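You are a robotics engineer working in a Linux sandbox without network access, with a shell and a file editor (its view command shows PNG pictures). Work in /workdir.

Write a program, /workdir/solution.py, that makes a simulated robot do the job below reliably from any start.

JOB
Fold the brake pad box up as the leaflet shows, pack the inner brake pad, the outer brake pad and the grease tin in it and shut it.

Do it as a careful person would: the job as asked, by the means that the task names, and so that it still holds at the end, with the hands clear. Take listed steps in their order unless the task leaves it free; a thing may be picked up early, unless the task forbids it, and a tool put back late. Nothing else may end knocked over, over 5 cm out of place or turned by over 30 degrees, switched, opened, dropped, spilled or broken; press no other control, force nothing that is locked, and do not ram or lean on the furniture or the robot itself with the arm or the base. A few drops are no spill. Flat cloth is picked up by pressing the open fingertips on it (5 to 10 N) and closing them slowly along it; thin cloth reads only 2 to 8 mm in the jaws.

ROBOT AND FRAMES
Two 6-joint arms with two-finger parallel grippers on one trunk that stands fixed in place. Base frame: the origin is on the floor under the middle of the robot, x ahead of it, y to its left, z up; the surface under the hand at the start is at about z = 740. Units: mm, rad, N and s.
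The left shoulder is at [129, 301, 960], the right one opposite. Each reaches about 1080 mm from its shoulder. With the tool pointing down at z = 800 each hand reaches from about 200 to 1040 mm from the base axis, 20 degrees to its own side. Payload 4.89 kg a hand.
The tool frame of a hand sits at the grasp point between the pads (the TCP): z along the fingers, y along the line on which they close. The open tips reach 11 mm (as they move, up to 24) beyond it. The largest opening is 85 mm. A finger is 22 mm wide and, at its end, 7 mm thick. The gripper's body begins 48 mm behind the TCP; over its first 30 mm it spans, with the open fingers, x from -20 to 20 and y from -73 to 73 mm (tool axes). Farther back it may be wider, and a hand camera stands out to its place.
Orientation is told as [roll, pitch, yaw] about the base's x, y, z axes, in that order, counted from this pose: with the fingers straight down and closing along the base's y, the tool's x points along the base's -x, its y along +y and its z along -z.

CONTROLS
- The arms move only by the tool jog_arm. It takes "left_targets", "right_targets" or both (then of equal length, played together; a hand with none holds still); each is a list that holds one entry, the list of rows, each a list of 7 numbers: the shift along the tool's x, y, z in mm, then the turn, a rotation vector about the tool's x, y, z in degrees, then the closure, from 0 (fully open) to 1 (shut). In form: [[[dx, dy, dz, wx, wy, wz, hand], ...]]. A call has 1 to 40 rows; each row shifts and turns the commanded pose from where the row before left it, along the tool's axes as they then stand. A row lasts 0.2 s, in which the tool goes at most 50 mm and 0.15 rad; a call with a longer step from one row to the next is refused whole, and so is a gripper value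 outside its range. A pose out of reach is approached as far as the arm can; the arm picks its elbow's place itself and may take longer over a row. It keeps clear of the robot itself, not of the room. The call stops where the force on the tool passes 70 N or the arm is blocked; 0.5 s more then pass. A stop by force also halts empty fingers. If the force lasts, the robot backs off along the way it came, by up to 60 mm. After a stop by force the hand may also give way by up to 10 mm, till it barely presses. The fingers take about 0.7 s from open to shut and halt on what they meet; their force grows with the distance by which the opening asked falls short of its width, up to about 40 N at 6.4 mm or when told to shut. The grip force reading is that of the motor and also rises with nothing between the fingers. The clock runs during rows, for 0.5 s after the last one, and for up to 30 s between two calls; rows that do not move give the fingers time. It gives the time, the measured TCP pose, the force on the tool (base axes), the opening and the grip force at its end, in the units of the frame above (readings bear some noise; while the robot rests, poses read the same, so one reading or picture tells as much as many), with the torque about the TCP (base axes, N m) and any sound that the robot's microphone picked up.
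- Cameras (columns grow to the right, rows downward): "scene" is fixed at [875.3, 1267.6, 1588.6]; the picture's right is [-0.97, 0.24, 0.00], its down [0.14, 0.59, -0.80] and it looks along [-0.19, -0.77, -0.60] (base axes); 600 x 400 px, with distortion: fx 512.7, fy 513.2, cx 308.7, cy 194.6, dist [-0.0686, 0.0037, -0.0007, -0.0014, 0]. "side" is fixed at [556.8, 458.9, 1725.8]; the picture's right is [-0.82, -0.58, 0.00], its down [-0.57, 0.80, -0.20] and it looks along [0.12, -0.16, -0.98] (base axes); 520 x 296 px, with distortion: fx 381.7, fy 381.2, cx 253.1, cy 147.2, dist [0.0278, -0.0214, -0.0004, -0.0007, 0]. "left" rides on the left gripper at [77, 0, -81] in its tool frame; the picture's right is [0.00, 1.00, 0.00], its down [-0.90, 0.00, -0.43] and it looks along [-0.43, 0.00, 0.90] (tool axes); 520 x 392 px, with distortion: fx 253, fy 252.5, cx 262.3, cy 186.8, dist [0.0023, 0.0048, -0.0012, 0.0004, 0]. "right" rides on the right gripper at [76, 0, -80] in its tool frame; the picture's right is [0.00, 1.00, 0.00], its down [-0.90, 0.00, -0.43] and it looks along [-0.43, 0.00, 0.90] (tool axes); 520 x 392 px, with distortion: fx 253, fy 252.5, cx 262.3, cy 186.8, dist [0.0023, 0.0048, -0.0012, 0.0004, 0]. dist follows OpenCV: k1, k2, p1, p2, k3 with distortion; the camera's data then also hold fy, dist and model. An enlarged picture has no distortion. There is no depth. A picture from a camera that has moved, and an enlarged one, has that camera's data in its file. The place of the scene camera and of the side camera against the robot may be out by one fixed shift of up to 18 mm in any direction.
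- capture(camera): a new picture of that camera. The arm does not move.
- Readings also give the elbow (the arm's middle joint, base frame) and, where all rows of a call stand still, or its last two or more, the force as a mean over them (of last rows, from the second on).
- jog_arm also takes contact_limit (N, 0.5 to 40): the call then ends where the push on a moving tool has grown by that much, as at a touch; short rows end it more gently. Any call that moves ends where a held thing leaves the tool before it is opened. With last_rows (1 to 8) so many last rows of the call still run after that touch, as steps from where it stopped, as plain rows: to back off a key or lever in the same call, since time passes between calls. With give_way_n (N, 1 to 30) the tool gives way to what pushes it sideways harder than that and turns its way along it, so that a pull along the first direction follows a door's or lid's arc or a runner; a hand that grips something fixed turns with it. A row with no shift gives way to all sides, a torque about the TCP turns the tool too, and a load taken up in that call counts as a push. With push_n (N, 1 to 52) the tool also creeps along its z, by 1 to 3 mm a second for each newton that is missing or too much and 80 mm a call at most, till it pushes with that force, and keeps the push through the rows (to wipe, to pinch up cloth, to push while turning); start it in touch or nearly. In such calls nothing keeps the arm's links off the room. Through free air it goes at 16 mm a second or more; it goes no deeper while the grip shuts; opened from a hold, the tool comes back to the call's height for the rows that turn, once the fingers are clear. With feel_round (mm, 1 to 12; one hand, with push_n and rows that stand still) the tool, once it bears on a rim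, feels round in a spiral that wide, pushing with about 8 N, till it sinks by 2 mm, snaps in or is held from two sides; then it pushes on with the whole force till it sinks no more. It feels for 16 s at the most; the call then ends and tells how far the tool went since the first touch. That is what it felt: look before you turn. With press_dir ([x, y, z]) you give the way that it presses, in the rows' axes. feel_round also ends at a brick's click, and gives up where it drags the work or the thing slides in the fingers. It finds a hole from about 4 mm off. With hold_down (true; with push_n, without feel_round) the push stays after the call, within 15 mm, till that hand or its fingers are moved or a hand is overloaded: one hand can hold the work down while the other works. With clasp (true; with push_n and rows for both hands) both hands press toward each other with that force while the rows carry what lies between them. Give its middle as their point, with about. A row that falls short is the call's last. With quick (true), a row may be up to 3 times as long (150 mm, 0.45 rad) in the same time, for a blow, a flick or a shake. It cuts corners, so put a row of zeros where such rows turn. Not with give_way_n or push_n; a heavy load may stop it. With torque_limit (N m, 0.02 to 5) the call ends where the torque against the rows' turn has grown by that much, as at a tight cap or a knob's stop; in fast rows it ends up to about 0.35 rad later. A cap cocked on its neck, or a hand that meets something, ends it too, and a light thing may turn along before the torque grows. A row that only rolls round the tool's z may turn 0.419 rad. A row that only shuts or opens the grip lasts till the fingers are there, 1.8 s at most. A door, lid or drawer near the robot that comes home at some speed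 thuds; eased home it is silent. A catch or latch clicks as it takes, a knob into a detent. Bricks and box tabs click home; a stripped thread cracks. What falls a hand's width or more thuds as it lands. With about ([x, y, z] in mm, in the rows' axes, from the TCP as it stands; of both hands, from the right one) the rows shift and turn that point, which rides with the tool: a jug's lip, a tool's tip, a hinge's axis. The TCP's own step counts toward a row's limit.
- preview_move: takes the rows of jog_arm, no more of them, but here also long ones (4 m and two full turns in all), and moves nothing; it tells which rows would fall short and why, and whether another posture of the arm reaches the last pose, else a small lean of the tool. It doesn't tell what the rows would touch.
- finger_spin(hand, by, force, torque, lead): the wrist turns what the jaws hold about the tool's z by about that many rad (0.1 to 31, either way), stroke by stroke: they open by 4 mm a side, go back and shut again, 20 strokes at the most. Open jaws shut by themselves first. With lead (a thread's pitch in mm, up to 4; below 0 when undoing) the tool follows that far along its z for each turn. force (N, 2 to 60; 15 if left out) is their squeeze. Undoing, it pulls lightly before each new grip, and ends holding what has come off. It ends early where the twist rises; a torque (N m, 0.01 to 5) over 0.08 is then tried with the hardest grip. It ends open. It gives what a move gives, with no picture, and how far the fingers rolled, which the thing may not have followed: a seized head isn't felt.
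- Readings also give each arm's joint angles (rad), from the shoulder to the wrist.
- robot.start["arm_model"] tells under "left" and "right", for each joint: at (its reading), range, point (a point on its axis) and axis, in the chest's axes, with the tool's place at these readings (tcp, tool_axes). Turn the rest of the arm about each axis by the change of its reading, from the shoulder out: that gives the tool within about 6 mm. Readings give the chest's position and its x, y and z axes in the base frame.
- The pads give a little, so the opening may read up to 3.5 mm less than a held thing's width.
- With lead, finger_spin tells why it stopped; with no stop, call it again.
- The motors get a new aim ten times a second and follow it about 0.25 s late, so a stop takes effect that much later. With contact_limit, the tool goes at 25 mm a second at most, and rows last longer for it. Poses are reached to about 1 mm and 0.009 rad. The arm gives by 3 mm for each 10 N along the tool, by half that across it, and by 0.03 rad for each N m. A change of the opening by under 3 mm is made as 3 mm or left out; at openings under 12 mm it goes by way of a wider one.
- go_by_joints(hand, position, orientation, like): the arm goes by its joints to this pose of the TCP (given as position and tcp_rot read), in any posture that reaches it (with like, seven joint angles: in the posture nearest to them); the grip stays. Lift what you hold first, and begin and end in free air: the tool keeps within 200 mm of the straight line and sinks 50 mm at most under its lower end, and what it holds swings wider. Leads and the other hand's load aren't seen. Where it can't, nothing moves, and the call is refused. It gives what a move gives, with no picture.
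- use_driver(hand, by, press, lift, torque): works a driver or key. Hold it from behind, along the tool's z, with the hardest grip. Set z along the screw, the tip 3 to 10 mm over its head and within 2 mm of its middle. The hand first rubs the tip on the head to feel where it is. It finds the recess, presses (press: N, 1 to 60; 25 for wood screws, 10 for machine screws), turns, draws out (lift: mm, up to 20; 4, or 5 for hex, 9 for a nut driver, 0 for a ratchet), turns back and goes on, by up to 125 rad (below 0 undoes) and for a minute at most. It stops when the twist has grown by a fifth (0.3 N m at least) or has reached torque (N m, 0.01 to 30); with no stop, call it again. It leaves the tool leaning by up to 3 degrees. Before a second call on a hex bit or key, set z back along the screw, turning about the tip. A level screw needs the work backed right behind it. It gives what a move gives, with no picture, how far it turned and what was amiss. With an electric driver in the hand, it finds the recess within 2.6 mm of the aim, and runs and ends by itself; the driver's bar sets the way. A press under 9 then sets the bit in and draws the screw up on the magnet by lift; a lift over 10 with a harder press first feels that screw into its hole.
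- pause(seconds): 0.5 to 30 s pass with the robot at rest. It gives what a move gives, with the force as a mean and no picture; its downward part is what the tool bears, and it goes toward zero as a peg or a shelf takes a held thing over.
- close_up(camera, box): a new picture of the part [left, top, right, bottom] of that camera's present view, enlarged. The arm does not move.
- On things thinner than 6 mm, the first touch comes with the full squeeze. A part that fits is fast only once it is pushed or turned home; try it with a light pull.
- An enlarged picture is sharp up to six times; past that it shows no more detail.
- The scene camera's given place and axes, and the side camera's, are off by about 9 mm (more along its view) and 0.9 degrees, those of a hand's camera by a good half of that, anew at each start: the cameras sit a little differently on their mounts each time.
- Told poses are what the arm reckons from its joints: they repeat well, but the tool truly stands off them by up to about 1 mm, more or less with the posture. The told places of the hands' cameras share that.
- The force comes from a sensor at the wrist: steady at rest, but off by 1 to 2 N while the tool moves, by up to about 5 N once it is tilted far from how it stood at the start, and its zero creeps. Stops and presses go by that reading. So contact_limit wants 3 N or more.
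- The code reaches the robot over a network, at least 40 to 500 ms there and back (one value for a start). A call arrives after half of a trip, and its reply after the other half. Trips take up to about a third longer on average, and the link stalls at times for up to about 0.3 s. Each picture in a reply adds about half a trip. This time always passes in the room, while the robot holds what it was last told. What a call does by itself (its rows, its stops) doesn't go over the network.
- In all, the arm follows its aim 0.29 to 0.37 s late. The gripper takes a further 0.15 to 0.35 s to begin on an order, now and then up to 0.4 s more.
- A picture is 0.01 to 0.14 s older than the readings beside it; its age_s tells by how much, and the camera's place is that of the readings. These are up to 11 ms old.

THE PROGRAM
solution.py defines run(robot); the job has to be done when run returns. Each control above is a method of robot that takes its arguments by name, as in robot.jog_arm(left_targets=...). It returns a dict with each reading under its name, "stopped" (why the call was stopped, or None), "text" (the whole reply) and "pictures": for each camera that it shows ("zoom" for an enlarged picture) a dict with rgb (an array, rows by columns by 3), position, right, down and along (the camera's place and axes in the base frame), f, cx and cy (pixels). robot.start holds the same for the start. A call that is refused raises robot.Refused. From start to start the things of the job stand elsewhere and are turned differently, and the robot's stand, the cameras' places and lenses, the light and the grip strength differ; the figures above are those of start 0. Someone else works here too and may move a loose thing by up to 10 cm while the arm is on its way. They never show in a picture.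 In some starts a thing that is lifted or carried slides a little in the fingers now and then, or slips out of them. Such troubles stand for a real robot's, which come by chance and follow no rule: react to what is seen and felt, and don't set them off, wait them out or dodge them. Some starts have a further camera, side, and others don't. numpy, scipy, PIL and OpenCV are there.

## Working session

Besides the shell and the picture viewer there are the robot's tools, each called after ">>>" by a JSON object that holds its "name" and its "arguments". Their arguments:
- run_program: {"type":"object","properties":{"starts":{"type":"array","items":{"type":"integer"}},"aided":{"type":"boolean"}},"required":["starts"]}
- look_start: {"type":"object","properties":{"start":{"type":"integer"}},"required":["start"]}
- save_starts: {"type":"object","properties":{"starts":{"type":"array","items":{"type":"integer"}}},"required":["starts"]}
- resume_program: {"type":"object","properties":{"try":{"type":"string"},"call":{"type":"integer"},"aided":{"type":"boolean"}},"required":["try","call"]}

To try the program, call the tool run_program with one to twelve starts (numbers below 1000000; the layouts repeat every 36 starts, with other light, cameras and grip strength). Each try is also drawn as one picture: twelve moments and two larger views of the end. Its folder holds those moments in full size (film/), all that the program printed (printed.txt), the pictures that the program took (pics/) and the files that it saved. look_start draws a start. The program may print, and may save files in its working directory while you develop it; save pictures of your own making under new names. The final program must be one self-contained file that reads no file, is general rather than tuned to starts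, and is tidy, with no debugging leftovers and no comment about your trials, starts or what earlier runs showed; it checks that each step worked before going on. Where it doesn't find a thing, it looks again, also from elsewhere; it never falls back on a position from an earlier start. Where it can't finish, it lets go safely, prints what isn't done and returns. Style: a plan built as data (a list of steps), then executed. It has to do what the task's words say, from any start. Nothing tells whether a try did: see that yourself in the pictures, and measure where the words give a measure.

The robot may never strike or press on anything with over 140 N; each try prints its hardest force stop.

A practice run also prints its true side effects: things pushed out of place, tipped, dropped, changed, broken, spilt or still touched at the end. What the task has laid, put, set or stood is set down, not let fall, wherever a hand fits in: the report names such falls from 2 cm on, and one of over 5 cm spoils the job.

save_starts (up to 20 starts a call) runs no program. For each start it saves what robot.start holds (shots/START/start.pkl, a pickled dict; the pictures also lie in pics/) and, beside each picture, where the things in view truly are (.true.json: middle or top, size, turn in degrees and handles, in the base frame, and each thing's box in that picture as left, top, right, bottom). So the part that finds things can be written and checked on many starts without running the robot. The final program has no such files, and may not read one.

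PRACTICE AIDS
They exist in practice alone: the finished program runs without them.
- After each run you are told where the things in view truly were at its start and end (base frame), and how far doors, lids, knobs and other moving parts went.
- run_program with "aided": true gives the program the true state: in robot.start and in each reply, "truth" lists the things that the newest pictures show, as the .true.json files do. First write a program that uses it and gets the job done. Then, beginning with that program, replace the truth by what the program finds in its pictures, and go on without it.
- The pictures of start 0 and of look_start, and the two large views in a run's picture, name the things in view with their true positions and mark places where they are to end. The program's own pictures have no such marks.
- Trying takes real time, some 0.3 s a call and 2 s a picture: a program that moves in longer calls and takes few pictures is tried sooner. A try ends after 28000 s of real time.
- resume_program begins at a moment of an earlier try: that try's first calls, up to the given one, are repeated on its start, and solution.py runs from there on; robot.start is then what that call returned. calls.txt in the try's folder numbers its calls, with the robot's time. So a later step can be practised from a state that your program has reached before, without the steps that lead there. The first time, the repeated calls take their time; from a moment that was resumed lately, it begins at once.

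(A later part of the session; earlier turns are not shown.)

```bash
cd /workdir; cat dev/lib.py; cat dev/mk.sh; cat tmp/lay.py
```

```text
import numpy as np, cv2, json, pickle
from scipy.spatial.transform import Rotation as Rot
R0=np.diag([-1.,1,-1])
def A(*a): return np.array(a,float)
def unit(v): v=np.asarray(v,float); return v/np.linalg.norm(v)
def rot(axis,deg): return Rot.from_rotvec(unit(axis)*np.radians(deg)).as_matrix()
X,Y,Z=np.eye(3)
def frame(z,y):
    z=unit(z); y=unit(np.asarray(y,float)-z*np.dot(y,z)); return np.column_stack([np.cross(y,z),y,z])
class Bot:
    def __init__(s,robot):
        s.r=robot; s.last=robot.start; s.cmd={}; s.grip={}; s.truth={}; s.n=0
        s.take(robot.start)
        for h in ('left','right'):
            s.cmd[h]=s.pose(h); s.grip[h]=float(np.clip(1-s.last[h+'_grip_width']/85.2,0,1))
        s.hist=[]
        if s.last['t']>0:
            import glob
            for f in sorted(glob.glob('/workdir/runs/*/cmdlog.pkl')):
                for t,pl,pr,cmd,grip in pickle.load(open(f,'rb')):
                    if abs(t-s.last['t'])<.06 and np.allclose(pl+pr,s.last['left_position']+s.last['right_position'],atol=.5): s.cmd,s.grip=dict(cmd),dict(grip); print('cmd restored')
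    def take(s,r):
        if 'left_position' in r: s.last=r
        for t in r.get('truth') or []: s.truth[t['name'].replace('brake pad box ','')]=t
        return r
    def pose(s,h):
        return np.array(s.last[h+'_position'],float), Rot.from_euler('xyz',s.last[h+'_tcp_rot']).as_matrix()@R0
    def force(s,h): return np.array(s.last[h+'_contact_force'],float)
    def rows(s,h,pts):
        p,R=s.cmd[h]; out=[]
        for q,Q,g in pts:
            out.append([*map(float,R.T@(q-p)),*map(float,np.degrees(Rot.from_matrix(R.T@Q).as_rotvec())),float(g)]); p,R=q,Q
        return out
    def line(s,h,way,step=40,turn=7.5):
        p,R=s.cmd[h]; g0=s.grip[h]; out=[]
        for w in way:
            q=p if w[0] is None else np.asarray(w[0],float); Q=R if w[1] is None else w[1]
            g=w[2] if len(w)>2 and w[2] is not None else g0
            st=w[3] if len(w)>3 else step
            rv=Rot.from_matrix(Q@R.T).as_rotvec()
            n=int(max(1,np.ceil(np.linalg.norm(q-p)/st-1e-6),np.ceil(np.degrees(np.linalg.norm(rv))/turn-1e-6)))
            for i in range(1,n+1): out.append((p+(q-p)*i/n,Rot.from_rotvec(rv*i/n).as_matrix()@R,g))
            p,R,g0=q,Q,g
        return out
    def play(s,paths,**kw):
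        n=max(len(v) for v in paths.values())
        paths={h:v+[v[-1]]*(n-len(v)) for h,v in paths.items()}
        for i in range(0,n,40):
            part={h:v[i:i+40] for h,v in paths.items()}
            r=s.take(s.r.jog_arm(**{h+'_targets':[s.rows(h,v)] for h,v in part.items()},**kw)); s.n+=1
            for h,v in part.items():
                s.cmd[h]=v[-1][:2]; s.grip[h]=v[-1][2]
                err=np.linalg.norm(s.pose(h)[0]-s.cmd[h][0])
                if err>30 and not r['stopped']: print('  short',h,round(err,1),r['text'][-200:])
                if r['stopped'] or 'push_n' in kw or err>30: s.cmd[h]=s.pose(h)
            s.hist.append((r['t'],list(r['left_position']),list(r['right_position']),dict(s.cmd),dict(s.grip))); pickle.dump(s.hist,open('cmdlog.pkl','wb')); pickle.dump(({h:(s.cmd[h],s.pose(h),s.force(h),s.last[h+'_ft_torque'],s.last[h+'_grip_width']) for h in s.cmd},r['stopped']),open('forces.pkl','ab'))
            if r['stopped']:
                if 'contact_limit' in kw or 'held thing' in r['stopped']: print('   (',r['stopped'][:70],')'); break
                print('  stopped:',r['stopped'],{h:(s.pose(h)[0],s.force(h)) for h in paths}); raise SystemExit
        return r
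    def go(s,h,*way,step=40,turn=7.5,**kw):
        return s.play({h:s.line(h,way,step,turn)},**kw)
    def both(s,lw,rw,step=40,turn=7.5,**kw):
        return s.play({'left':s.line('left',lw,step,turn),'right':s.line('right',rw,step,turn)},**kw)
    def show(s,tag,hs=('left','right')):
        o=f"{tag} t={s.last['t']:.1f}"
        for h in hs:
            p,R=s.pose(h); o+=f" | {h[0]} p={np.round(p,1).tolist()} e={np.round(p-s.cmd[h][0],1).tolist()} F={s.last[h+'_contact_force']} w={s.last[h+'_grip_width']}"
        print(o)
    def snap(s,cam,name=None,box=None):
        r=s.take(s.r.capture(camera=cam) if box is None else s.r.close_up(camera=cam,box=[int(b) for b in box]))
        p=r['pictures'][cam if box is None else 'zoom']
        if name:
            cv2.imwrite(name+'.png',p['rgb'][:,:,::-1]); pickle.dump(p,open(name+'.pkl','wb'))
        return p
    def angles(s):
        return {k:t['now'] for k,t in s.truth.items() if 'now' in t}
def project(p,P):
    d=np.asarray(P,float)-p['position']; z=d@p['along']; x=d@p['right']/z; y=d@p['down']/z
    if 'dist' in p:
        k1,k2,p1,p2,k3=p['dist']; r2=x*x+y*y; f=1+k1*r2+k2*r2*r2+k3*r2**3
        x,y=x*f+2*p1*x*y+p2*(r2+2*x*x), y*f+p1*(r2+2*y*y)+2*p2*x*y
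    return np.stack([p['f']*x+p['cx'],p.get('fy',p['f'])*y+p['cy']],-1)

def reach(w): return 11+np.sqrt(57.5**2-(37-(85.2-w)/2)**2)-44
def G(w): return float(np.clip(1-w/85.2,0,1))
def ang(b,*names,cams=('side','scene')):
    b.truth={}
    for c in cams: b.snap(c)
    a=b.angles(); t=b.truth.get('brake pad box',{})
    print('   ',{k:v for k,v in a.items() if abs(v)>0.5 or k in names},t.get('centre'),t.get('yaw'),t.get('tilt'))
SIDE={'left':1,'right':-1}
def ik(hand,p,R):
    """Vectorised: joint angles, link points."""
    s=SIDE[hand]; p=np.atleast_2d(p); R=R.reshape(-1,3,3)
    B=A(60,420*s,960); z=R[:,:,2]; W=p-242*z; d=W-B
    rho=np.maximum(np.hypot(d[:,0],d[:,1]),135)
    phi=np.arctan2(d[:,1],d[:,0])+s*np.arcsin(134/rho)
    e=np.stack([np.cos(phi),np.sin(phi),0*phi],1); n=np.stack([-np.sin(phi),np.cos(phi),0*phi],1)
    a=np.cross(z,n); a/=np.maximum(np.linalg.norm(a,axis=1,keepdims=True),1e-6)
    P=W-100*a; r=((P-B)*e).sum(1); h=P[:,2]-960; D=np.hypot(r,h)
    q3=np.arccos(np.clip((D*D-425**2-392**2)/(2*425*392),-1,1))
    q1=np.arctan2(r,h)-np.arctan2(392*np.sin(q3),425+392*np.cos(q3))
    q4=q1+q3-np.arctan2((a*e).sum(1),a[:,2])+np.pi/2
    q5=np.arccos(np.clip(-s*(z*n).sum(1),-1,1))
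    q6=s*np.arctan2((R[:,:,1]*a).sum(1)*-1,(R[:,:,0]*a).sum(1)*-1)
    E=B+425*(np.sin(q1)[:,None]*e+np.cos(q1)[:,None]*Z)
    return dict(q=np.stack([-s*phi,q1,q3,q4,q5,q6],1),D=D,B=B+0*W,E=E,P=P,W=W,n=-s*n,a=a,z=z)
np.set_printoptions(suppress=True,precision=1)
OTHER={'left':'right','right':'left'}
class Job(Bot):
    def locate(s,cams=('side','scene'),quiet=False):
        s.truth={}
        for c in cams: s.snap(c)
        T=s.truth; t=T['brake pad box']; c=A(*t['centre'][:2]); y=np.radians(t['yaw'])
        P=[(0,0)];Q=[c]
        for n,p in (('left side',(-91.5,0)),('right side',(91.5,0)),('front wall',(0,-74)),('back wall',(0,74))):
            if n in T: P.append(p);Q.append(T[n]['pivot'][:2])
        P=np.array(P,float);Q=np.array(Q,float)
        if len(P)>2:
            a=P-P.mean(0);b=Q-Q.mean(0); y2=np.arctan2((a[:,0]*b[:,1]-a[:,1]*b[:,0]).sum(),(a*b).sum())
            y=y+.6*((y2-y+np.pi)%(2*np.pi)-np.pi)
        s.Rb=rot(Z,np.degrees(y)); s.c=A(*(Q.mean(0)-s.Rb[:2,:2]@P.mean(0)),740)
        if not quiet: print('    box',s.c[:2],round(np.degrees(y),1),'tilt',t['tilt'],{k.replace('left','L').replace('right','R'):round(v) for k,v in s.angles().items() if abs(v)>0.9})
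    def at(s,tip,R,w=0):
        Q=s.Rb@R; return (s.c+s.Rb@np.asarray(tip,float)-Q[:,2]*reach(w),Q,G(w))
    def tip(s,h):
        p,R=s.pose(h); return s.Rb.T@(p+R[:,2]*reach(s.last[h+'_grip_width'])-s.c)
    def log(s,tag,*hs):
        print(tag,*[f"| {h[0]} tip {s.tip(h)} F {s.Rb.T@s.force(h)} w {s.last[h+'_grip_width']}" for h in hs], s.last.get('sound') or '', [l for l in s.last['text'].split('\n') if 'sound' in l or 'heard' in l] or '')
    def travel(s,h,pose,zsafe=860):
        p,R=s.cmd[h]; q,Q,g=pose
        up=A(p[0],p[1],max(p[2],zsafe)); over=A(q[0],q[1],max(q[2],zsafe))
        def split(p,R):
            v=np.cross(-Z,R[:,2]); n=np.linalg.norm(v); v=v/max(n,1e-9)*np.arctan2(n,-R[2,2])
            F=Rot.from_rotvec(-v).as_matrix()@R; yaw=np.arctan2(-F[1,0],-F[0,0])
            phi=-SIDE[h]*ik(h,p,R)['q'][0,0]
            return v,phi+(yaw-phi+np.pi)%(2*np.pi)-np.pi
        v0,y0=split(up,R); v1,y1=split(over,Q)
        n=int(max(1,np.ceil(abs(y1-y0)/.4),np.ceil(np.linalg.norm(v1-v0)/.4)))
        way=[(up,R)]+[(up+(over-up)*t,Rot.from_rotvec(v0+(v1-v0)*t).as_matrix()@rot(Z,np.degrees(y0+(y1-y0)*t))@R0,g) for t in np.arange(1,n+1)/n]+[(q,Q,g)]
        return s.go(h,*way)
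    def park(s,h):
        s.travel(h,(A(520,-60+SIDE[h]*300,980),R0,s.grip[h]))
    def hold(s,h,tip,R,depth=15,w=0):
        s.travel(h,s.at(A(*tip)+Z*10,R,w)); s.go(h,s.at(A(*tip)-Z*depth,R,w),step=4); s.log('hold',h)
    def view(s,name,cam='scene',at=(0,0,20),span=190):
        p=s.snap(cam); c=s.c+s.Rb@A(*at); u=project(p,c); k=span*p['f']/np.linalg.norm(c-p['position'])
        H,Wd=p['rgb'].shape[:2]
        s.snap(cam,name,[max(0,u[0]-k),max(0,u[1]-k*.66),min(Wd,u[0]+k),min(H,u[1]+k*.66)])
def down(xdir,lean=None,deg=0):
    R=frame(-Z,np.cross(-Z,xdir))
    return R if not deg else rot(np.cross(Z,lean),deg)@R
def sc(t): return np.sin(np.radians(t)),np.cos(np.radians(t))
def lift(b,h,H,out,L,R,pre=8,top=50,half=11):
    """H hinge point at table level"""
    P=lambda r,z: b.at(H+out*(r+half)+Z*z,R)
    b.travel(h,P(L+6,12))
    way=[P(L+6,-1.5)+(4,),P(L-pre,-1.5)+(2,)]
    for t in np.arange(2.5,top+.1,2.5):
        s_,c_=sc(t); way.append(P((L-pre*(1-t/200))*c_,-1+(L-pre*1.3)*s_))
    b.go(h,*way); b.log('lifted',h)
    b.go(h,P(L+8,-1+(L-pre*1.3)*s_)+(8,),P(L+8,2)+(8,))
def push(b,h,H,out,L,R,t0,t1,r=33,half=11):
    def P(t):
        s_,c_=sc(t)
        if t<90: return b.at(H+out*(half+L*c_+1.5*s_)+Z*max(2,(r+1.5)*s_-(90-t)*.25),R)
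        return b.at(H+out*(half+r*c_+1.5*s_)+Z*(1.5+r*s_-1.5*c_),R)
    return b.go(h,*[P(t) for t in np.linspace(t0,t1,int(abs(t1-t0)/5)+1)],step=6)

def ear(b,h,s,e,al=74,top=160):
    sa,ca=sc(al); hd=A(s*ca,0,sa); m=A(-s*sa,0,ca); H=A(s*91.5,e*70.7,1.5)
    R=down(s*X,s*X,10)
    def P(be,up=0):
        sb,cb=sc(be); d=e*cb*Y+sb*m; n=e*sb*Y-cb*m
        off=1.5+11*abs(cb)+7*abs(sb)
        return b.at(H+hd*(20+up)+d*33+n*off,R)
    b.travel(h,P(-35,45))
    b.go(h,P(-35)+(12,),*[P(t) for t in np.arange(-20,top+.1,10)]); b.log(f'ear {s} {e}',h)
    b.go(h,P(top-25),P(top-50)); b.go(h,(b.cmd[h][0]+Z*50,None),step=15)
def lift(b,h,H,out,L,R,pre=8,top=50,half=11):
    P=lambda r,z: b.at(H+out*(r+half)+Z*z,R)
    b.travel(h,P(L+6,12))
    way=[P(L+6,-2)+(4,),P(L+1,-2)+(2,),P(L-pre,-5)+(2,),P(L-pre,-5),P(L-pre,-1)+(1,)]
    for t in np.arange(2,top+.1,2):
        s_,c_=sc(t); way.append(P((L-pre*(1-t/200))*c_,-1+(L-pre*1.3)*s_))
    b.go(h,*way); b.log('lifted',h); b.fa()
    b.go(h,P(L+8,-1+(L-pre*1.3)*s_)+(8,),P(L+8,2)+(8,))
def fa(b,names=('front wall','wall top','inner wall','left side','right side','left front ear','right front ear')):
    b.locate(quiet=True); a=b.angles(); print('     ',[a.get(n) for n in names],b.c[:2])
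Job.fa=fa
def chain(phi,th,r):
    """outer-face point on the inner wall; phi front wall angle, th inner wall direction from vertical"""
    curl=th+90-phi; top=curl*np.interp(curl,[70,180],[.27,.5])
    d=lambda a: A(-sc(a)[1],sc(a)[0]); n=lambda a: A(-sc(a)[0],-sc(a)[1])
    return A(-74,1.5)+43*d(phi)+7*d(phi+top)+r*d(phi+curl)+1.5*n(phi+curl)
def ear(b,h,s,e,al=88,top=160,t0=-80):
    sa,ca=sc(al); hd=A(s*ca,0,sa); m=A(-s*sa,0,ca); H=A(s*91.5,e*70.7,1.5)
    R=down(s*X,s*X,5)
    def P(be,up=0):
        sb,cb=sc(be); d=e*cb*Y+sb*m; n=e*sb*Y-cb*m
        off=1.5+11*abs(cb)+10*abs(sb)
        return b.at(H+hd*(22+up)+d*33+n*off,R)
    b.travel(h,P(t0,45))
    b.go(h,P(t0)+(12,),*[P(t) for t in np.arange(t0+10,top+.1,10)]); b.log(f'ear {s} {e}',h); b.r.pause(seconds=1.5)
    b.go(h,P(top-25),P(top-50)); b.go(h,(b.cmd[h][0]+Z*50,None),step=15)
def sides(b):
    hand={1:'left',-1:'right'}
    for s in (-1,1):
        h=hand[s]; o=OTHER[h]
        if s==-1: b.park(h)
        b.hold(o,(-s*40,0,3),down(-s*X,-s*X,15))
        R=down(s*X); H=A(s*91.5,0,0)
        lift(b,h,H,s*X,43,R)
        push(b,h,H,s*X,43,R,10,180); b.log('over',h); b.r.pause(seconds=6)
        push(b,h,H,s*X,43,R,180,70)
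        if s==-1: b.travel(h,b.at((-150,0,100),R)); b.travel(o,b.at((160,0,100),down(X)))
    b.locate()
    for e in (-1,1): ear(b,'left',1,e)
    b.travel('left',b.at((140,0,110),down(X))); b.travel('right',b.at((-160,0,110),down(-X)))
    b.hold('left',(40,0,3),down(X,X,15),depth=8)
    for e in (-1,1): ear(b,'right',-1,e)
    b.park('right'); b.park('left'); b.locate()

def upright(b):
    S=lambda s,x,z: b.at((s*(x+11),0,z),down(s*X))
    b.travel('left',S(1,115,28)); b.travel('right',S(-1,115,28))
    b.both([S(1,90,28),S(1,90,28),S(1,110,28)],[S(-1,90,28),S(-1,90,28),S(-1,110,28)],step=4); b.fa()
    b.park('right')
def front(b):
    b.hold('left',(15,40,3),down(X,unit(A(1,1,0)),20),depth=14)
    h='right'; R=down(-Y); H=A(0,-120.5,0)
    lift(b,h,H,-Y,42.6,R,pre=7,top=70)
    P=lambda y,z: b.at((-15,y-11,z),R)
    b.go(h,*[P(y,z) for y,z in ((-160,4),(-150,14),(-140,28),(-125,42),(-110,52),(-95,60))],step=3)
    b.go(h,*[P(*chain(phi,th,r)) for phi,th,r in ((68,50,25),(75,70,24),(80,90,24))],step=3); b.log('p',h); b.fa()
    b.go(h,*[P(y+22,z) for y,z in ((-49,51),(-47,43),(-48,33),(-53,24),(-60,17),(-66,13),(-70.5,10))],step=3); b.log('in',h); b.fa(); other(b)
    return P
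def other(b): print([l for l in b.last['text'].split('\n') if not l.startswith(('left','right','chest','t:'))])

def ear(b,h,s,e,top=160,t0=-85,z=7,r=35):
    H=A(s*91.5,e*70.7,0); R=down(s*X)
    def P(be,up=0):
        sb,cb=sc(be); d=e*cb*Y-s*sb*X; n=e*sb*Y+s*cb*X
        return b.at(H+Z*(np.interp(be,[50,95],[z,24])+up)+d*r+n*(1.5+11*abs(cb)+10*abs(sb)),R)
    b.travel(h,P(t0,55))
    b.go(h,P(t0)+(12,))
    q=b.go(h,*[P(t) for t in np.arange(t0+5,top+.1,10)],contact_limit=12); b.log(f'ear {s} {e}',h)
    if q['stopped']: print(q['stopped']); b.locate(); raise SystemExit
    b.r.pause(seconds=1.5)
    b.go(h,P(top-25),P(top-50)); b.go(h,(b.cmd[h][0]+Z*60,None),step=15)

def front(b,pre=7):
    b.hold('left',(15,40,3),down(X,unit(A(1,1,0)),20),depth=14)
    h='right'; R=down(-Y); H=A(0,-120.5,0)
    lift(b,h,H,-Y,42.6,R,pre=pre,top=70)
    P=lambda y,z: b.at((-15,y-11,z),R)
    b.go(h,*[P(y,z) for y,z in ((-160,4),(-150,14),(-140,28),(-125,42),(-110,52),(-95,60))],step=3)
    b.go(h,*[P(*chain(phi,th,r)) for phi,th,r in ((68,50,25),(75,70,24),(80,90,24))],step=3); b.log('p',h); b.fa()
    for y,z in ((-44,51),(-43,35),(-43,6),(-52,7),(-60,8.5),(-66,10),(-71,10)):
        q=b.go(h,P(y+22,z),step=3,contact_limit=25); b.log(f'in {y} {z}',h); other(b); b.fa()
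        if q['stopped']: break
    return P
def lift2(b,h,H,out,L,R,pre=7,end=2.5,top=45,half=11):
    P=lambda r,z: b.at(H+out*(r+half)+Z*z,R)
    b.travel(h,P(L+6,12))
    b.go(h,P(L+6,-2)+(4,),P(L+1,-2)+(2,),P(L-pre,-5)+(2,),P(L-pre,-5)); b.log('pre',h)
    way=[P(L-pre,-1)+(1,)]
    for t in np.arange(2,top+.1,2):
        s_,c_=sc(t); k=np.interp(t,[8,28],[pre,end]); way.append(P((L-k)*c_,-1+(L-1.3*k)*s_))
    b.go(h,*way); b.log('lifted',h); b.fa()
    b.go(h,P(L+8,-1+(L-k*1.3)*s_)+(8,))
def front(b,pre=7,end=2.5):
    b.hold('left',(15,40,3),down(X,unit(A(1,1,0)),20),depth=14)
    h='right'
    lift2(b,h,A(0,-117,0),-Y,46,down(-Y),pre,end,top=50); b.fa()
    R=down(-X); W=50
    P=lambda y,z,w=W: b.at((-10,y-w/2,z),R,w)
    b.travel(h,P(-183,4),zsafe=800)
    b.go(h,*[P(y,z) for y,z in ((-173,4),(-163,12),(-153,24),(-138,37),(-123,47),(-108,55),(-91,62))],step=3); b.log('p',h); b.fa()
    for y,z in ((-76,66),(-62,64),(-52,58),(-45,50),(-43,35),(-43,5)):
        q=b.go(h,P(y,z),step=3,contact_limit=25); b.log(f'in {y} {z}',h); b.fa()
        if q['stopped']: raise SystemExit
    for y,z,w in ((-43,5,34),(-52,5,25),(-59,7,18),(-63,9,13),(-70.7,10,0),(-70.7,4,0)):
        b.go(h,P(y,z,w),P(y,z,w),P(y,z,w),P(y,z,w),step=3); b.log(f'pinch {y} {z} {w}',h); other(b); b.fa()
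    return P
def front(b,pre=7,end=2.5):
    b.hold('left',(15,40,3),down(X,unit(A(1,1,0)),20),depth=14)
    h='right'; R=down(-Y)
    lift2(b,h,A(0,-117,0),-Y,46,R,pre,end,top=56); b.fa()
    P=lambda y,z: b.at((0,y-11,z),R)
    b.go(h,P(-170,0),step=8)
    for seg in (((-162,0),(-156,8),(-150,14),(-140,24)),((-125,38),(-110,50)),((-95,59),(-78,65),(-62,66))):
        b.go(h,*[P(y,z) for y,z in seg],step=3); b.log('p',h); b.fa()
    b.go(h,P(-90,66),P(-125,60),step=8); b.fa()
    R=down(-X); W=50
    P=lambda y,z,w=W: b.at((-10,y-w/2,z),R,w)
    b.travel(h,P(-135,59),zsafe=800); print('resume',b.last['t'])
    for y,z in ((-108,60),(-91,63),(-76,65),(-62,63),(-52,57),(-45,49),(-43,35),(-43,4)):
        q=b.go(h,P(y,z),step=3,contact_limit=25); b.log(f'in {y} {z}',h); b.fa()
        if q['stopped']: raise SystemExit
    for y,z,w in ((-43,3,34),(-52,3,25),(-59,5,18),(-63,7,13),(-70.7,8,0),(-70.7,2,0)):
        b.go(h,P(y,z,w),P(y,z,w),P(y,z,w),P(y,z,w),step=3); b.log(f'pinch {y} {z} {w}',h); other(b); b.fa()
    return P
def front(b,pre=7,end=2.5):
    Rh=down(X,unit(A(1,1,0)),20)
    b.hold('left',(15,40,3),Rh,depth=14)
    h='right'; R=down(-Y)
    lift2(b,h,A(0,-117,0),-Y,46,R,pre,end,top=56)
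    P=lambda y,z: b.at((0,y-11,z),R)
    b.go(h,P(-170,0),step=8)
    b.go(h,*[P(y,z) for y,z in ((-162,0),(-156,8),(-150,14),(-140,24),(-125,38),(-110,50),(-95,59),(-78,63),(-62,62),(-50,57),(-43,50))],step=3); b.log('p',h); b.fa()
    b.go(h,P(-22,49),P(-21,35),P(-21,4),step=3); b.log('down',h); b.fa()
    b.go('left',(b.cmd['left'][0]+b.Rb@A(0,5,-8),None),step=2); b.log('hold','left'); print('resume',b.last['t'])
    home(b)
    return P
def home(b):
    h='right'; R=down(-Y); P=lambda y,z: b.at((0,y-11,z),R)
    for y,z in ((-50,4),(-57,8),(-63,12),(-69,16),(-75,19),(-75,10),(-75,3)):
        q=b.go(h,P(y+22,z),step=3); b.log(f'in {y} {z}',h,'left'); other(b); b.fa()
    return P
LID=('left lid wing','right lid wing','lid flap','lid','back wall','left side','right side','left back ear','right back ear')
def crease(b,h,H,out,L,dwell=6,press=6):
    R=down(out)
    lift(b,h,H,out,L,R,pre=7); b.fa(LID)
    push(b,h,H,out,L,R,10,150,r=L-9); b.log('over',h); b.fa(LID)
    b.go(h,b.at(H-out*(L-14)+Z*14,R),b.at(H-out*(L-14)+Z*(6-press),R),step=3); b.log('flat',h); b.fa(LID)
    b.r.pause(seconds=dwell)
    b.go(h,b.at(H-out*(L-14)+Z*14,R),b.at(H+out*0+Z*30,R),b.at(H+out*25+Z*40,R),step=8); b.fa(LID)
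def comp(h,p,R,at=24,kp=(2000,2000,2000,500,500,500)):
    k={n:v[0] for n,v in ik(h,p,R).items()}; z=R[:,2]; T=p+z*at
    J=np.array([np.cross(a,T-o) for a,o in ((Z,k['B']),(k['n'],k['B']),(k['n'],k['E']),(k['n'],k['P']),(k['a'],k['W']),(z,k['W']))]).T
    return J@np.diag(1e-3/np.array(kp))@J.T+(.15+.03e-3*at*at)*(np.eye(3)-np.outer(z,z))+.3*np.outer(z,z)
def setforce(b,h,F,n=2):
    for i in range(n):
        p,R=b.cmd[h]; b.go(h,(p+.85*comp(h,p,R)@(b.force(h)-b.Rb@A(*F)),None),step=4)
def hold(b,h,tip,R,F):
    b.travel(h,b.at(A(*tip)+Z*10,R)); b.go(h,b.at(A(*tip)-Z*1.5,R),step=4); b.log('touch',h)
    setforce(b,h,(0,0,F[2]),1); b.log('h1',h); setforce(b,h,F,1); b.log('hold',h)
def unhold(b,h):
    setforce(b,h,(0,0,3),1); b.log('unhold',h)
def crease(b,h,H,out,L,dwell=6,press=6):
    R=down(out)
    lift(b,h,H,out,L,R,pre=7); b.fa(LID)
    push(b,h,H,out,L,R,10,150,r=L-9); b.log('over',h); b.fa(LID)
    b.go(h,b.at(H-out*(L-14)+Z*14,R),b.at(H-out*(L-14)+Z*(6-press),R),step=3); b.log('flat',h); b.fa(LID)
    b.r.pause(seconds=dwell)
    b.go(h,b.at(H-out*(L-14)+Z*14,R),b.at(H+out*0+Z*30,R),b.at(H+out*25+Z*40,R),step=8); b.fa(LID)
def item(b,n):
    b.truth={}; b.snap('scene'); b.snap('side'); t=b.truth[n]; print('   ',n,t['centre'],t['yaw'],t['tilt']); return A(*t['centre']),t['yaw']
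def tcp(tip,R,w): return (tip-R[:,2]*reach(w),R,G(w))
def pack(b,h,n,spot,close,xdir):
    c,yaw=item(b,n); ax=rot(Z,yaw)@X; u=unit((c-A(60,420*SIDE[h],0))*A(1,1,0))
    if 'tin' in n: ax=u
    if ax@u>0: ax=-ax
    R=down(ax); g=A(c[0],c[1],744)
    b.travel(h,tcp(g+Z*40,R,66)); b.go(h,tcp(g,R,66),step=10); b.go(h,(None,None,1.)); b.log('grip',h); print(b.last[h+'_grasp_force'])
    b.go(h,(b.cmd[h][0]+Z*30,None),step=10); b.log('lifted',h); print(b.last[h+'_ft_torque']); w=b.last[h+'_grip_width']
    Rp=b.Rb@down(xdir); P=lambda z:(b.c+b.Rb@A(*spot,z)-Rp[:,2]*reach(66),Rp,1.)
    b.travel(h,P(70)); b.go(h,P(14),step=12); b.go(h,P(5),step=3); b.log('set',h)
    b.go(h,(None,None,G(w+7))); b.log('open',h); b.go(h,(b.cmd[h][0]+Z*70,None),step=15); item(b,n); b.fa()
def raise_lid(b,h='right'):
    R=down(Y); P=lambda y,z: b.at((0,y+11,z),R); L=182.5
    b.travel(h,P(263,12)); b.go(h,P(263,-1),P(253.5,-1),step=3); b.log('pre',h)
    K=lambda t:P(74+(L-np.interp(t,[10,30],[3,0]))*sc(t)[1],-1+(L-4)*sc(t)[0]-np.interp(t,[25,50],[0,10]))
    for seg in ((1,2,4,6,8,10),(14,18,22,26,30),(40,50,60),(70,80,90,92)):
        b.go(h,*[K(t) for t in seg],step=10); b.log(f'lid {seg[-1]}',h); b.fa(LID)
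    b.r.pause(seconds=3); b.go(h,P(130,165),P(220,165)); b.fa(LID)
def corner(b,y,z,lean,x=0):
    R=down(Y,Y,lean); return b.at(A(x,y,z)+R[:,0]*11,R)
def backstop(b,h):
    R=down(-Y,-Y,20); P=lambda y,z:b.at(A(0,y,z)+R[:,0]*11,R)
    b.travel(h,P(-85,15)); b.go(h,P(-74.5,15),step=3); b.log('stop',h)
def swing(b,h,s,a1=60,b0=0):
    Hl=A(0,117,1.5); Hb=A(0,74,1.5); Q0=rot(X,b0)
    R=rot(Y,-s*12.5)@rot(X,-a1/2-b0)@down(Y); tip=A(s*87,200,1.5)+rot(Y,-s*12.5)@A(0,0,14)
    R=Q0@R; tip=Hl+Q0@(tip-Hl)
    def P(a,w,back=0):
        Q=rot(X,a); p,Rr,g=b.at(Hb+Q@(tip-R[:,2]*back-Hb),Q@R,0); return (p,Rr,G(w))
    b.travel(h,P(0,26,45)); b.go(h,P(0,26),step=10); b.go(h,P(0,0)); b.log('grip',h); b.fa(LID)
    b.go(h,*[P(a,0) for a in np.arange(5,a1+1,5)]); b.log('up',h); b.fa(LID); b.r.pause(seconds=2)
    b.go(h,*[P(a,0) for a in np.linspace(a1,a1*.6,5)]); b.log('back',h); b.fa(LID)
    b.go(h,P(a1*.6,26)); b.go(h,P(a1*.6,26,50),step=10); b.fa(LID)
def shut(b,h):
    Hb=A(74,1.5); Hl=A(74,44.5)
    def C(H,r,t,lean): s_,c_=sc(t); return corner(b,*(H+r*A(c_,s_)+1.5*A(s_,-c_)),lean)
    b.travel(h,corner(b,250,70,20))
    for seg in (((176,24),(170,32),(165,40)),((162,50),(160,60),(158,70)),((156,80),(155,90),(155,96))):
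        b.go(h,*[C(Hb,r,t,20) for r,t in seg],step=6); b.log(f'{seg[-1]}',h,'left'); b.fa(LID)
    print('resume',b.last['t'])
    for seg in (((112,110,20),(112,120,18),(113,130,15)),((114,140,12),(115,150,8)),((116,160,4),(117,168,0)),((118,174,0),),((119,180,0),),((119,183,0),)):
        b.go(h,*[C(Hl,*s) for s in seg],step=4); b.log(f'{seg[-1]}',h,'left'); b.fa(LID); other(b)
def arc(b,H,r,t,lean): s_,c_=sc(t); return corner(b,*(A(*H)+r*A(c_,s_)+1.5*A(s_,-c_)),lean)
def raise_lid(b,h='right'):
    R=down(Y); P=lambda y,z: b.at((0,y+11,z),R); L=139
    b.travel(h,P(263,12)); b.go(h,P(263,-1),P(253,-1),step=3); b.log('pre',h)
    b.go(h,*[P(117+(L-3)*sc(t)[1],-1+(L-7)*sc(t)[0]) for t in (1,2,4,6,9,12,16,20,24,28,32,35)],step=10); b.log('up',h); b.fa(LID)
    b.go(h,P(265,72),step=6); b.fa(LID)
    b.go(h,corner(b,262,10.5,25),corner(b,244,10.5,25),step=8); b.log('in',h); b.fa(LID)
    for seg in ((6,9,12,16,20),(25,30,35,40),(48,56,64),(72,80,88,94)):
        b.go(h,*[arc(b,(74,1.5),np.interp(t,[40,80],[170,160]),t,25) for t in seg],step=8); b.log(f'lid {seg[-1]}',h); b.fa(LID)
    b.r.pause(seconds=4); b.go(h,*[arc(b,(74,1.5),160,t,25) for t in (80,70,60,50,40)]); b.go(h,corner(b,250,110,25)); b.fa(LID)
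def backstop(b,h):
    R=down(-Y,-Y,13); P=lambda y,z:b.at(A(0,y,z)+R[:,0]*11,R)
    b.travel(h,P(-87,8),zsafe=900); b.go(h,P(-74.5,8),step=3); b.log('stop',h)
def shut(b,h):
    b.travel(h,corner(b,250,100,25),zsafe=950)
    b.go(h,*[arc(b,(74,1.5),158,t,25) for t in (35,45,55,62,68)],step=8); b.log('edge',h,'left'); b.fa(LID)
    for seg in (((114,100),),((106,60),),((99,38),),((91,33),),((82,35),(74.5,38))):
        b.go(h,*[corner(b,y,z,25) for y,z in seg],step=5); b.log(f'{seg[-1]}',h,'left'); b.fa(LID)
    print('resume',b.last['t']); b.r.pause(seconds=4)
    for seg in (((3,100,25),(10,128,25),(20,135,22)),((30,142,18),(40,150,14)),((44,160,8),(46,168,4)),((47,175,0),),((48,181,0),),((48,186,0),)):
        b.go(h,*[arc(b,(73,44.5),*s) for s in seg],step=3); b.log(f'{seg[-1]}',h,'left'); b.fa(LID); other(b)
def backstop(b,h):
    R=down(-Y,-Y,10); P=lambda y,z:b.at(A(0,y,z)+R[:,0]*11,R)
    b.travel(h,P(-87,30),zsafe=900); b.go(h,P(-75,30),step=3); b.log('stop',h)
def onlid(b,a,be,r,lean): return arc(b,A(74,1.5)+43*A(*sc(a)[::-1]),r,a+be,lean)
def shut(b,h):
    b.travel(h,corner(b,250,100,25),zsafe=950)
    b.go(h,*[arc(b,(74,1.5),158,t,25) for t in (35,45,55,62,68)],step=8); b.log('edge',h,'left'); b.fa(LID)
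    for seg in (((40,44,60,25),(46,40,32,25)),((60,36,30,25),(75,34,30,25)),((88,36,30,25),),((90,45,33,22),(90,60,38,15)),((90,70,42,9),(90,78,45,4)),((90,85,47,0),),((90,90,48,0),),((90,96,48,0),)):
        b.go(h,*[onlid(b,*s) for s in seg],step=4); b.log(f'{seg[-1]}',h,'left'); b.fa(LID); other(b)
def lidlift(b,h):
    R=down(Y); P=lambda y,z: b.at((0,y+11,z),R); L=139
    b.travel(h,P(284,12)); b.go(h,P(284,0),P(262,0),P(253,-1),step=3); b.log('pre',h); b.fa(LID)
    b.go(h,*[P(117+(L-3)*sc(t)[1],-1+(L-7)*sc(t)[0]) for t in (1,2,4,6,9,12,16,20,24,28,32,35)],step=10); b.log('up',h); b.fa(LID)
    b.go(h,P(290,72),step=6); b.fa(LID)
def stand(b,h):
    b.travel(h,corner(b,285,10.5,25)); b.go(h,corner(b,244,10.5,25),step=8); b.log('in',h,OTHER[h]); b.fa(LID)
    b.go(h,*[arc(b,(74,1.5),np.interp(t,[35,68],[170,158]),t,25) for t in (6,9,12,16,20,25,30,35,40,48,56,62,68)],step=8); b.log('edge',h,OTHER[h]); b.fa(LID)
    for seg in (((38,44,60,25),(44,40,32,25)),((60,36,30,25),(75,34,30,25),(88,36,30,25),(90,48,33,22))):
        b.go(h,*[onlid(b,*s) for s in seg],step=4); b.log(f'{seg[-1]}',h,OTHER[h]); b.fa(LID)
def tuck(b,h):
    o=OTHER[h]; R=down(-Y,-Y,4); P=lambda y,z:b.at(A(0,y,z)+R[:,0]*11,R)
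    b.go(o,P(-100,40),P(-100,68),step=10)
    b.go(h,onlid(b,90,60,36,18),onlid(b,90,69,38,15),step=4); b.log('low',h,o); b.fa(LID)
    for seg in (((-84,66),(-78,59)),((-71,53),),((-62.5,49),)):
        b.go(o,*[P(*s) for s in seg],step=4); b.log(f'tuck {seg[-1]}',h,o); b.fa(LID)
    b.go(h,onlid(b,90,80,40,10),step=3); b.log('enter',h,o); b.fa(LID)
    b.go(o,P(-100,52),step=8); b.fa(LID)
    for s in ((90,86,44,4),(90,91,46,0),(90,96,48,0)):
        b.go(h,onlid(b,*s),step=3); b.log(f'{s}',h); b.fa(LID); other(b)
def take(s,r):
    if 'left_position' in r: s.last=r
    for t in r.get('truth') or []: s.truth[t['name'].replace('brake pad box ','')]=t
    for l in r.get('text','').split('\n'):
        if any(w in l.lower() for w in ('sound','click','heard','thud','microphone')): print('SOUND',l[:200])
    return r
Bot.take=take
def side(b,s,a,be,r,e,lean=35):
    """finger corner under the lid's side edge; e = engagement"""
    R=down(s*X,s*X,lean); ps=a+be; s_,c_=sc(ps)
    P=A(74,1.5)+43*A(*sc(a)[::-1])+r*A(c_,s_)
    up=e/np.tan(np.radians(lean)); dn=min(e*np.tan(np.radians(lean)),22*sc(lean)[0])
    off=max(13*s_+up*c_,13*s_+4*c_,7*s_-dn*c_)
    y,z=P+(1.5+off)*A(s_,-c_)
    return b.at(A(s*(87-e),y,max(z,13.5))+11*R[:,0],R)
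def sidelift(b,h,s):
    R=down(s*X,s*X,35); P=lambda x,y,z:b.at(A(s*x,y,z)+11*R[:,0],R)
    b.travel(h,P(105,232,25),zsafe=860); b.cmd[h]=b.pose(h)
    b.go(h,P(100,232,13.5),P(79,232,13.5),step=5); b.log('in',h); b.fa(LID)
    for seg in (((4,15,105,8),(10,17,85,9)),((18,19,65,10),(26,20,48,11)),((38,22,36,12),(50,24,30,13)),((62,25,28,14),(74,26,28,15)),((84,27,28,15),(91,28,28,15))):
        b.go(h,*[side(b,s,*q) for q in seg],step=5); b.log(f'{seg[-1]}',h); b.fa(LID)
    b.r.pause(seconds=5); b.fa(LID); b.view('up',at=(0,60,60),span=220)
    b.go(h,*[side(b,s,a,24,30,15) for a in (80,70,60,50,40)],step=8); b.go(h,(b.cmd[h][0]+b.Rb@A(s*50,0,0),None)); b.fa(LID)
#!/bin/bash
cd /workdir; cat dev/lib.py dev/$1.py > solution.py
import json,glob,numpy as np
L={}
for s in range(36):
    T={}
    for f in glob.glob(f'shots/{s}/pics/*.true.json'):
        for t in json.load(open(f))['things']: T[t['name']]=t
    L[s]=T
if __name__=='__main__':
  for s,T in L.items():
    b=T['brake pad box']; o=f"{s:2d} box {b['centre'][0]:.0f},{b['centre'][1]:4.0f} y{b['yaw']:4.0f} dR {np.hypot(b['centre'][0]-60,b['centre'][1]+420):4.0f} "
    for n in ('inner brake pad','outer brake pad','grease tin'):
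        if n not in T: o+=' | ?'; continue
        c=T[n]['centre']; d=[np.hypot(c[0]-60,c[1]-y) for y in (420,-420)]; k=int(np.argmin(d))
        rad=np.degrees(np.arctan2(c[1]-(420,-420)[k],c[0]-60)); rel=(T[n]['yaw']-rad+90)%180-90
        o+=f" | {c[0]:4.0f},{c[1]:4.0f} {'LR'[k]}{d[k]:4.0f}"+(f" {rel:3.0f}" if 'pad' in n else '')+('*' if d[k]>915 else ' ')
    l=T.get('box leaflet'); o+=f" | lf {l['centre'][0]:.0f},{l['centre'][1]:.0f} {l['yaw']:.0f}" if l else ''
    print(o)
```

```bash
cd /workdir; cat dev/e28.py; cat dev/e26.py; cat tmp/v1.py; ls runs | tail -5; ls runs/048*; head -c 1500 shots/23/*scene*.true.json; ls shots/23
```

```text
def run(robot):
    b=Job(robot); b.locate(); h='right'; o='left'
    R=down(-Y,-Y,9); P=lambda y,z:b.at(A(0,y,z)+R[:,0]*11,R)
    b.travel(o,P(-115,60),zsafe=900); b.cmd[o]=b.pose(o); b.go(o,P(-115,60),step=3); b.log('stop',o)
    b.travel(h,corner(b,190,60,25),zsafe=1000); b.cmd[h]=b.pose(h)
    b.go(h,onlid(b,40,20,30,25),step=10); b.log('pre',h); b.fa(LID)
    for seg in (((50,27,30,25),(62,30,30,25),(75,32,30,25),(88,34,31,25)),((89,36,50,24),(90,42,64,22)),((90,55,68,20),),((90,66,70,18),)):
        b.go(h,*[onlid(b,*s) for s in seg],step=4); b.log(f'{seg[-1]}',h); b.fa(LID)
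    b.go(o,P(-92,66),step=6); print('resume',b.last['t']); b.fa(LID)
    ph=[onlid(b,90,be,r,l) for be,r,l in ((66,70,18),(67,70,18),(68,70.2,18),(69,70.4,18),(70,70.6,18),(71,70.8,18),(72,71,18),(74,71.2,18),(77,71.5,18),(80,72,18),(81,72,18),(81,72,18))]
    po=[P(y,z) for y,z in ((-86,66),(-80,62),(-75,58),(-70,54),(-66,51),(-63,49),(-61.5,48.5),(-61,48.5),(-61,48.5),(-61,48.5),(-70,49),(-90,52))]
    b.play({h:ph,o:po}); b.log('tucked',h,o); b.fa(LID)
    b.go(o,P(-130,70),step=10)
    for s in ((90,86,74,14),(90,91,76,10),(90,94,78,10)):
        b.go(h,onlid(b,*s),step=3); b.log(f'{s}',h); b.fa(LID)
    b.r.pause(seconds=6); b.go(h,(b.cmd[h][0]+Z*70,None),step=4); b.fa(LID); b.r.pause(seconds=10); b.fa(LID); b.park('left'); b.park('right'); b.fa(LID); b.view('v2',at=(0,0,40),span=160)
def run(robot):
    b=Job(robot); b.locate(); h='right'
    sidelift(b,h,-1)
    b.park('right'); unhold(b,'left'); b.park('left'); b.locate()
    c,yaw=item(b,'inner brake pad'); u=unit((c-A(60,-420,0))*A(1,1,0)); R=down(-u,-u,40)
    top=A(c[0],c[1],758+7)
    b.travel(h,tcp(top+Z*15,R,0),zsafe=900); b.go(h,tcp(top-Z*8,R,0),step=3); b.log('press',h)
    b.go(h,(b.cmd[h][0]-u*105,None),step=8); b.log('drag',h); b.go(h,(b.cmd[h][0]+Z*100,None))
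    pack(b,'right','inner brake pad',(49,3),X,-Y)
    pack(b,'right','outer brake pad',(-49,3),X,-Y)
    pack(b,'right','grease tin',(0,3),Y,-X)
    b.park('right'); b.locate(); print('resume',b.last['t'])
import pickle,sys,time
sys.path.insert(0,'tmp'); from lay import L
def pose(r,h):
    R=Rotation.from_euler('xyz',r[h+'_tcp_rot']).as_matrix()@TOOL_DOWN
    return np.array(r[h+'_position'])+TIP*R[:,2],R
ims=[]; res={}
for s in range(36):
    st=pickle.load(open(f'shots/{s}/start.pkl','rb')); T=L[s]; t0=time.time()
    arms=[Posture(h,*stack([pose(st,h)])).balls[0] for h in HANDS]
    v=View(st['pictures']['scene'],arms)
    b,sc=find_blank([v],vec(700,100,740),560,8,range(0,360,4))
    tb=find_table(v,b); half=TABLE_HALF; lf,ls=find_leaflet(v,tb)
    t=T['brake pad box']; o=f"{s} blank {sc:.2f} err {(b.origin[:2]-t['centre'][:2]).round()} {wrap(b.yaw-t['yaw'])} table {tb.origin[:2].round()} {tb.to_local(lf.origin)[:2].round()} {tb.yaw:.0f} leaf {ls:.2f}"
    if 'box leaflet' in T: l=T['box leaflet']; o+=f" {(lf.to_base(vec(0,96.5,0))[:2]-l['centre'][:2]-(b.origin[:2]-t['centre'][:2])).round()} {wrap(lf.yaw-l['yaw']):.0f}"
    print(o,round(time.time()-t0,1)); res[s]=(tuple(b),tuple(tb),half,tuple(lf))
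    im=np.ascontiguousarray(st['pictures']['scene']['rgb'][:,:,::-1]); im[v.seen==0]//=2
    dr=lambda P,c: cv2.polylines(im,[v.project(P).round().astype('i4')],True,c,2)
    dr(tb.to_base(raised(half*np.array([(-1,-1),(1,-1),(1,1),(-1,1)]),0)),(0,255,0)); dr(lf.to_base(leaflet_face([-210,210,210,-210],[0,0,297,297])),(0,0,255))
    im=cv2.resize(im,(300,200),interpolation=cv2.INTER_AREA); cv2.putText(im,str(s),(5,20),0,.6,(0,255,255),2); ims.append(im)
cv2.imwrite('tmp/a.png',np.vstack([np.hstack(ims[i*6:i*6+6]) for i in range(6)])); pickle.dump(res,open('tmp/scene.pkl','wb'))
045_start23
046_start23
047_start23
048_start23
049_start23
calls.txt
cmdlog.pkl
film
film.png
forces.pkl
pics
printed.txt
solution.py
v2.pkl
v2.png
pics
start.pklhead: cannot open 'shots/23/*scene*.true.json' for reading: No such file or directory
```

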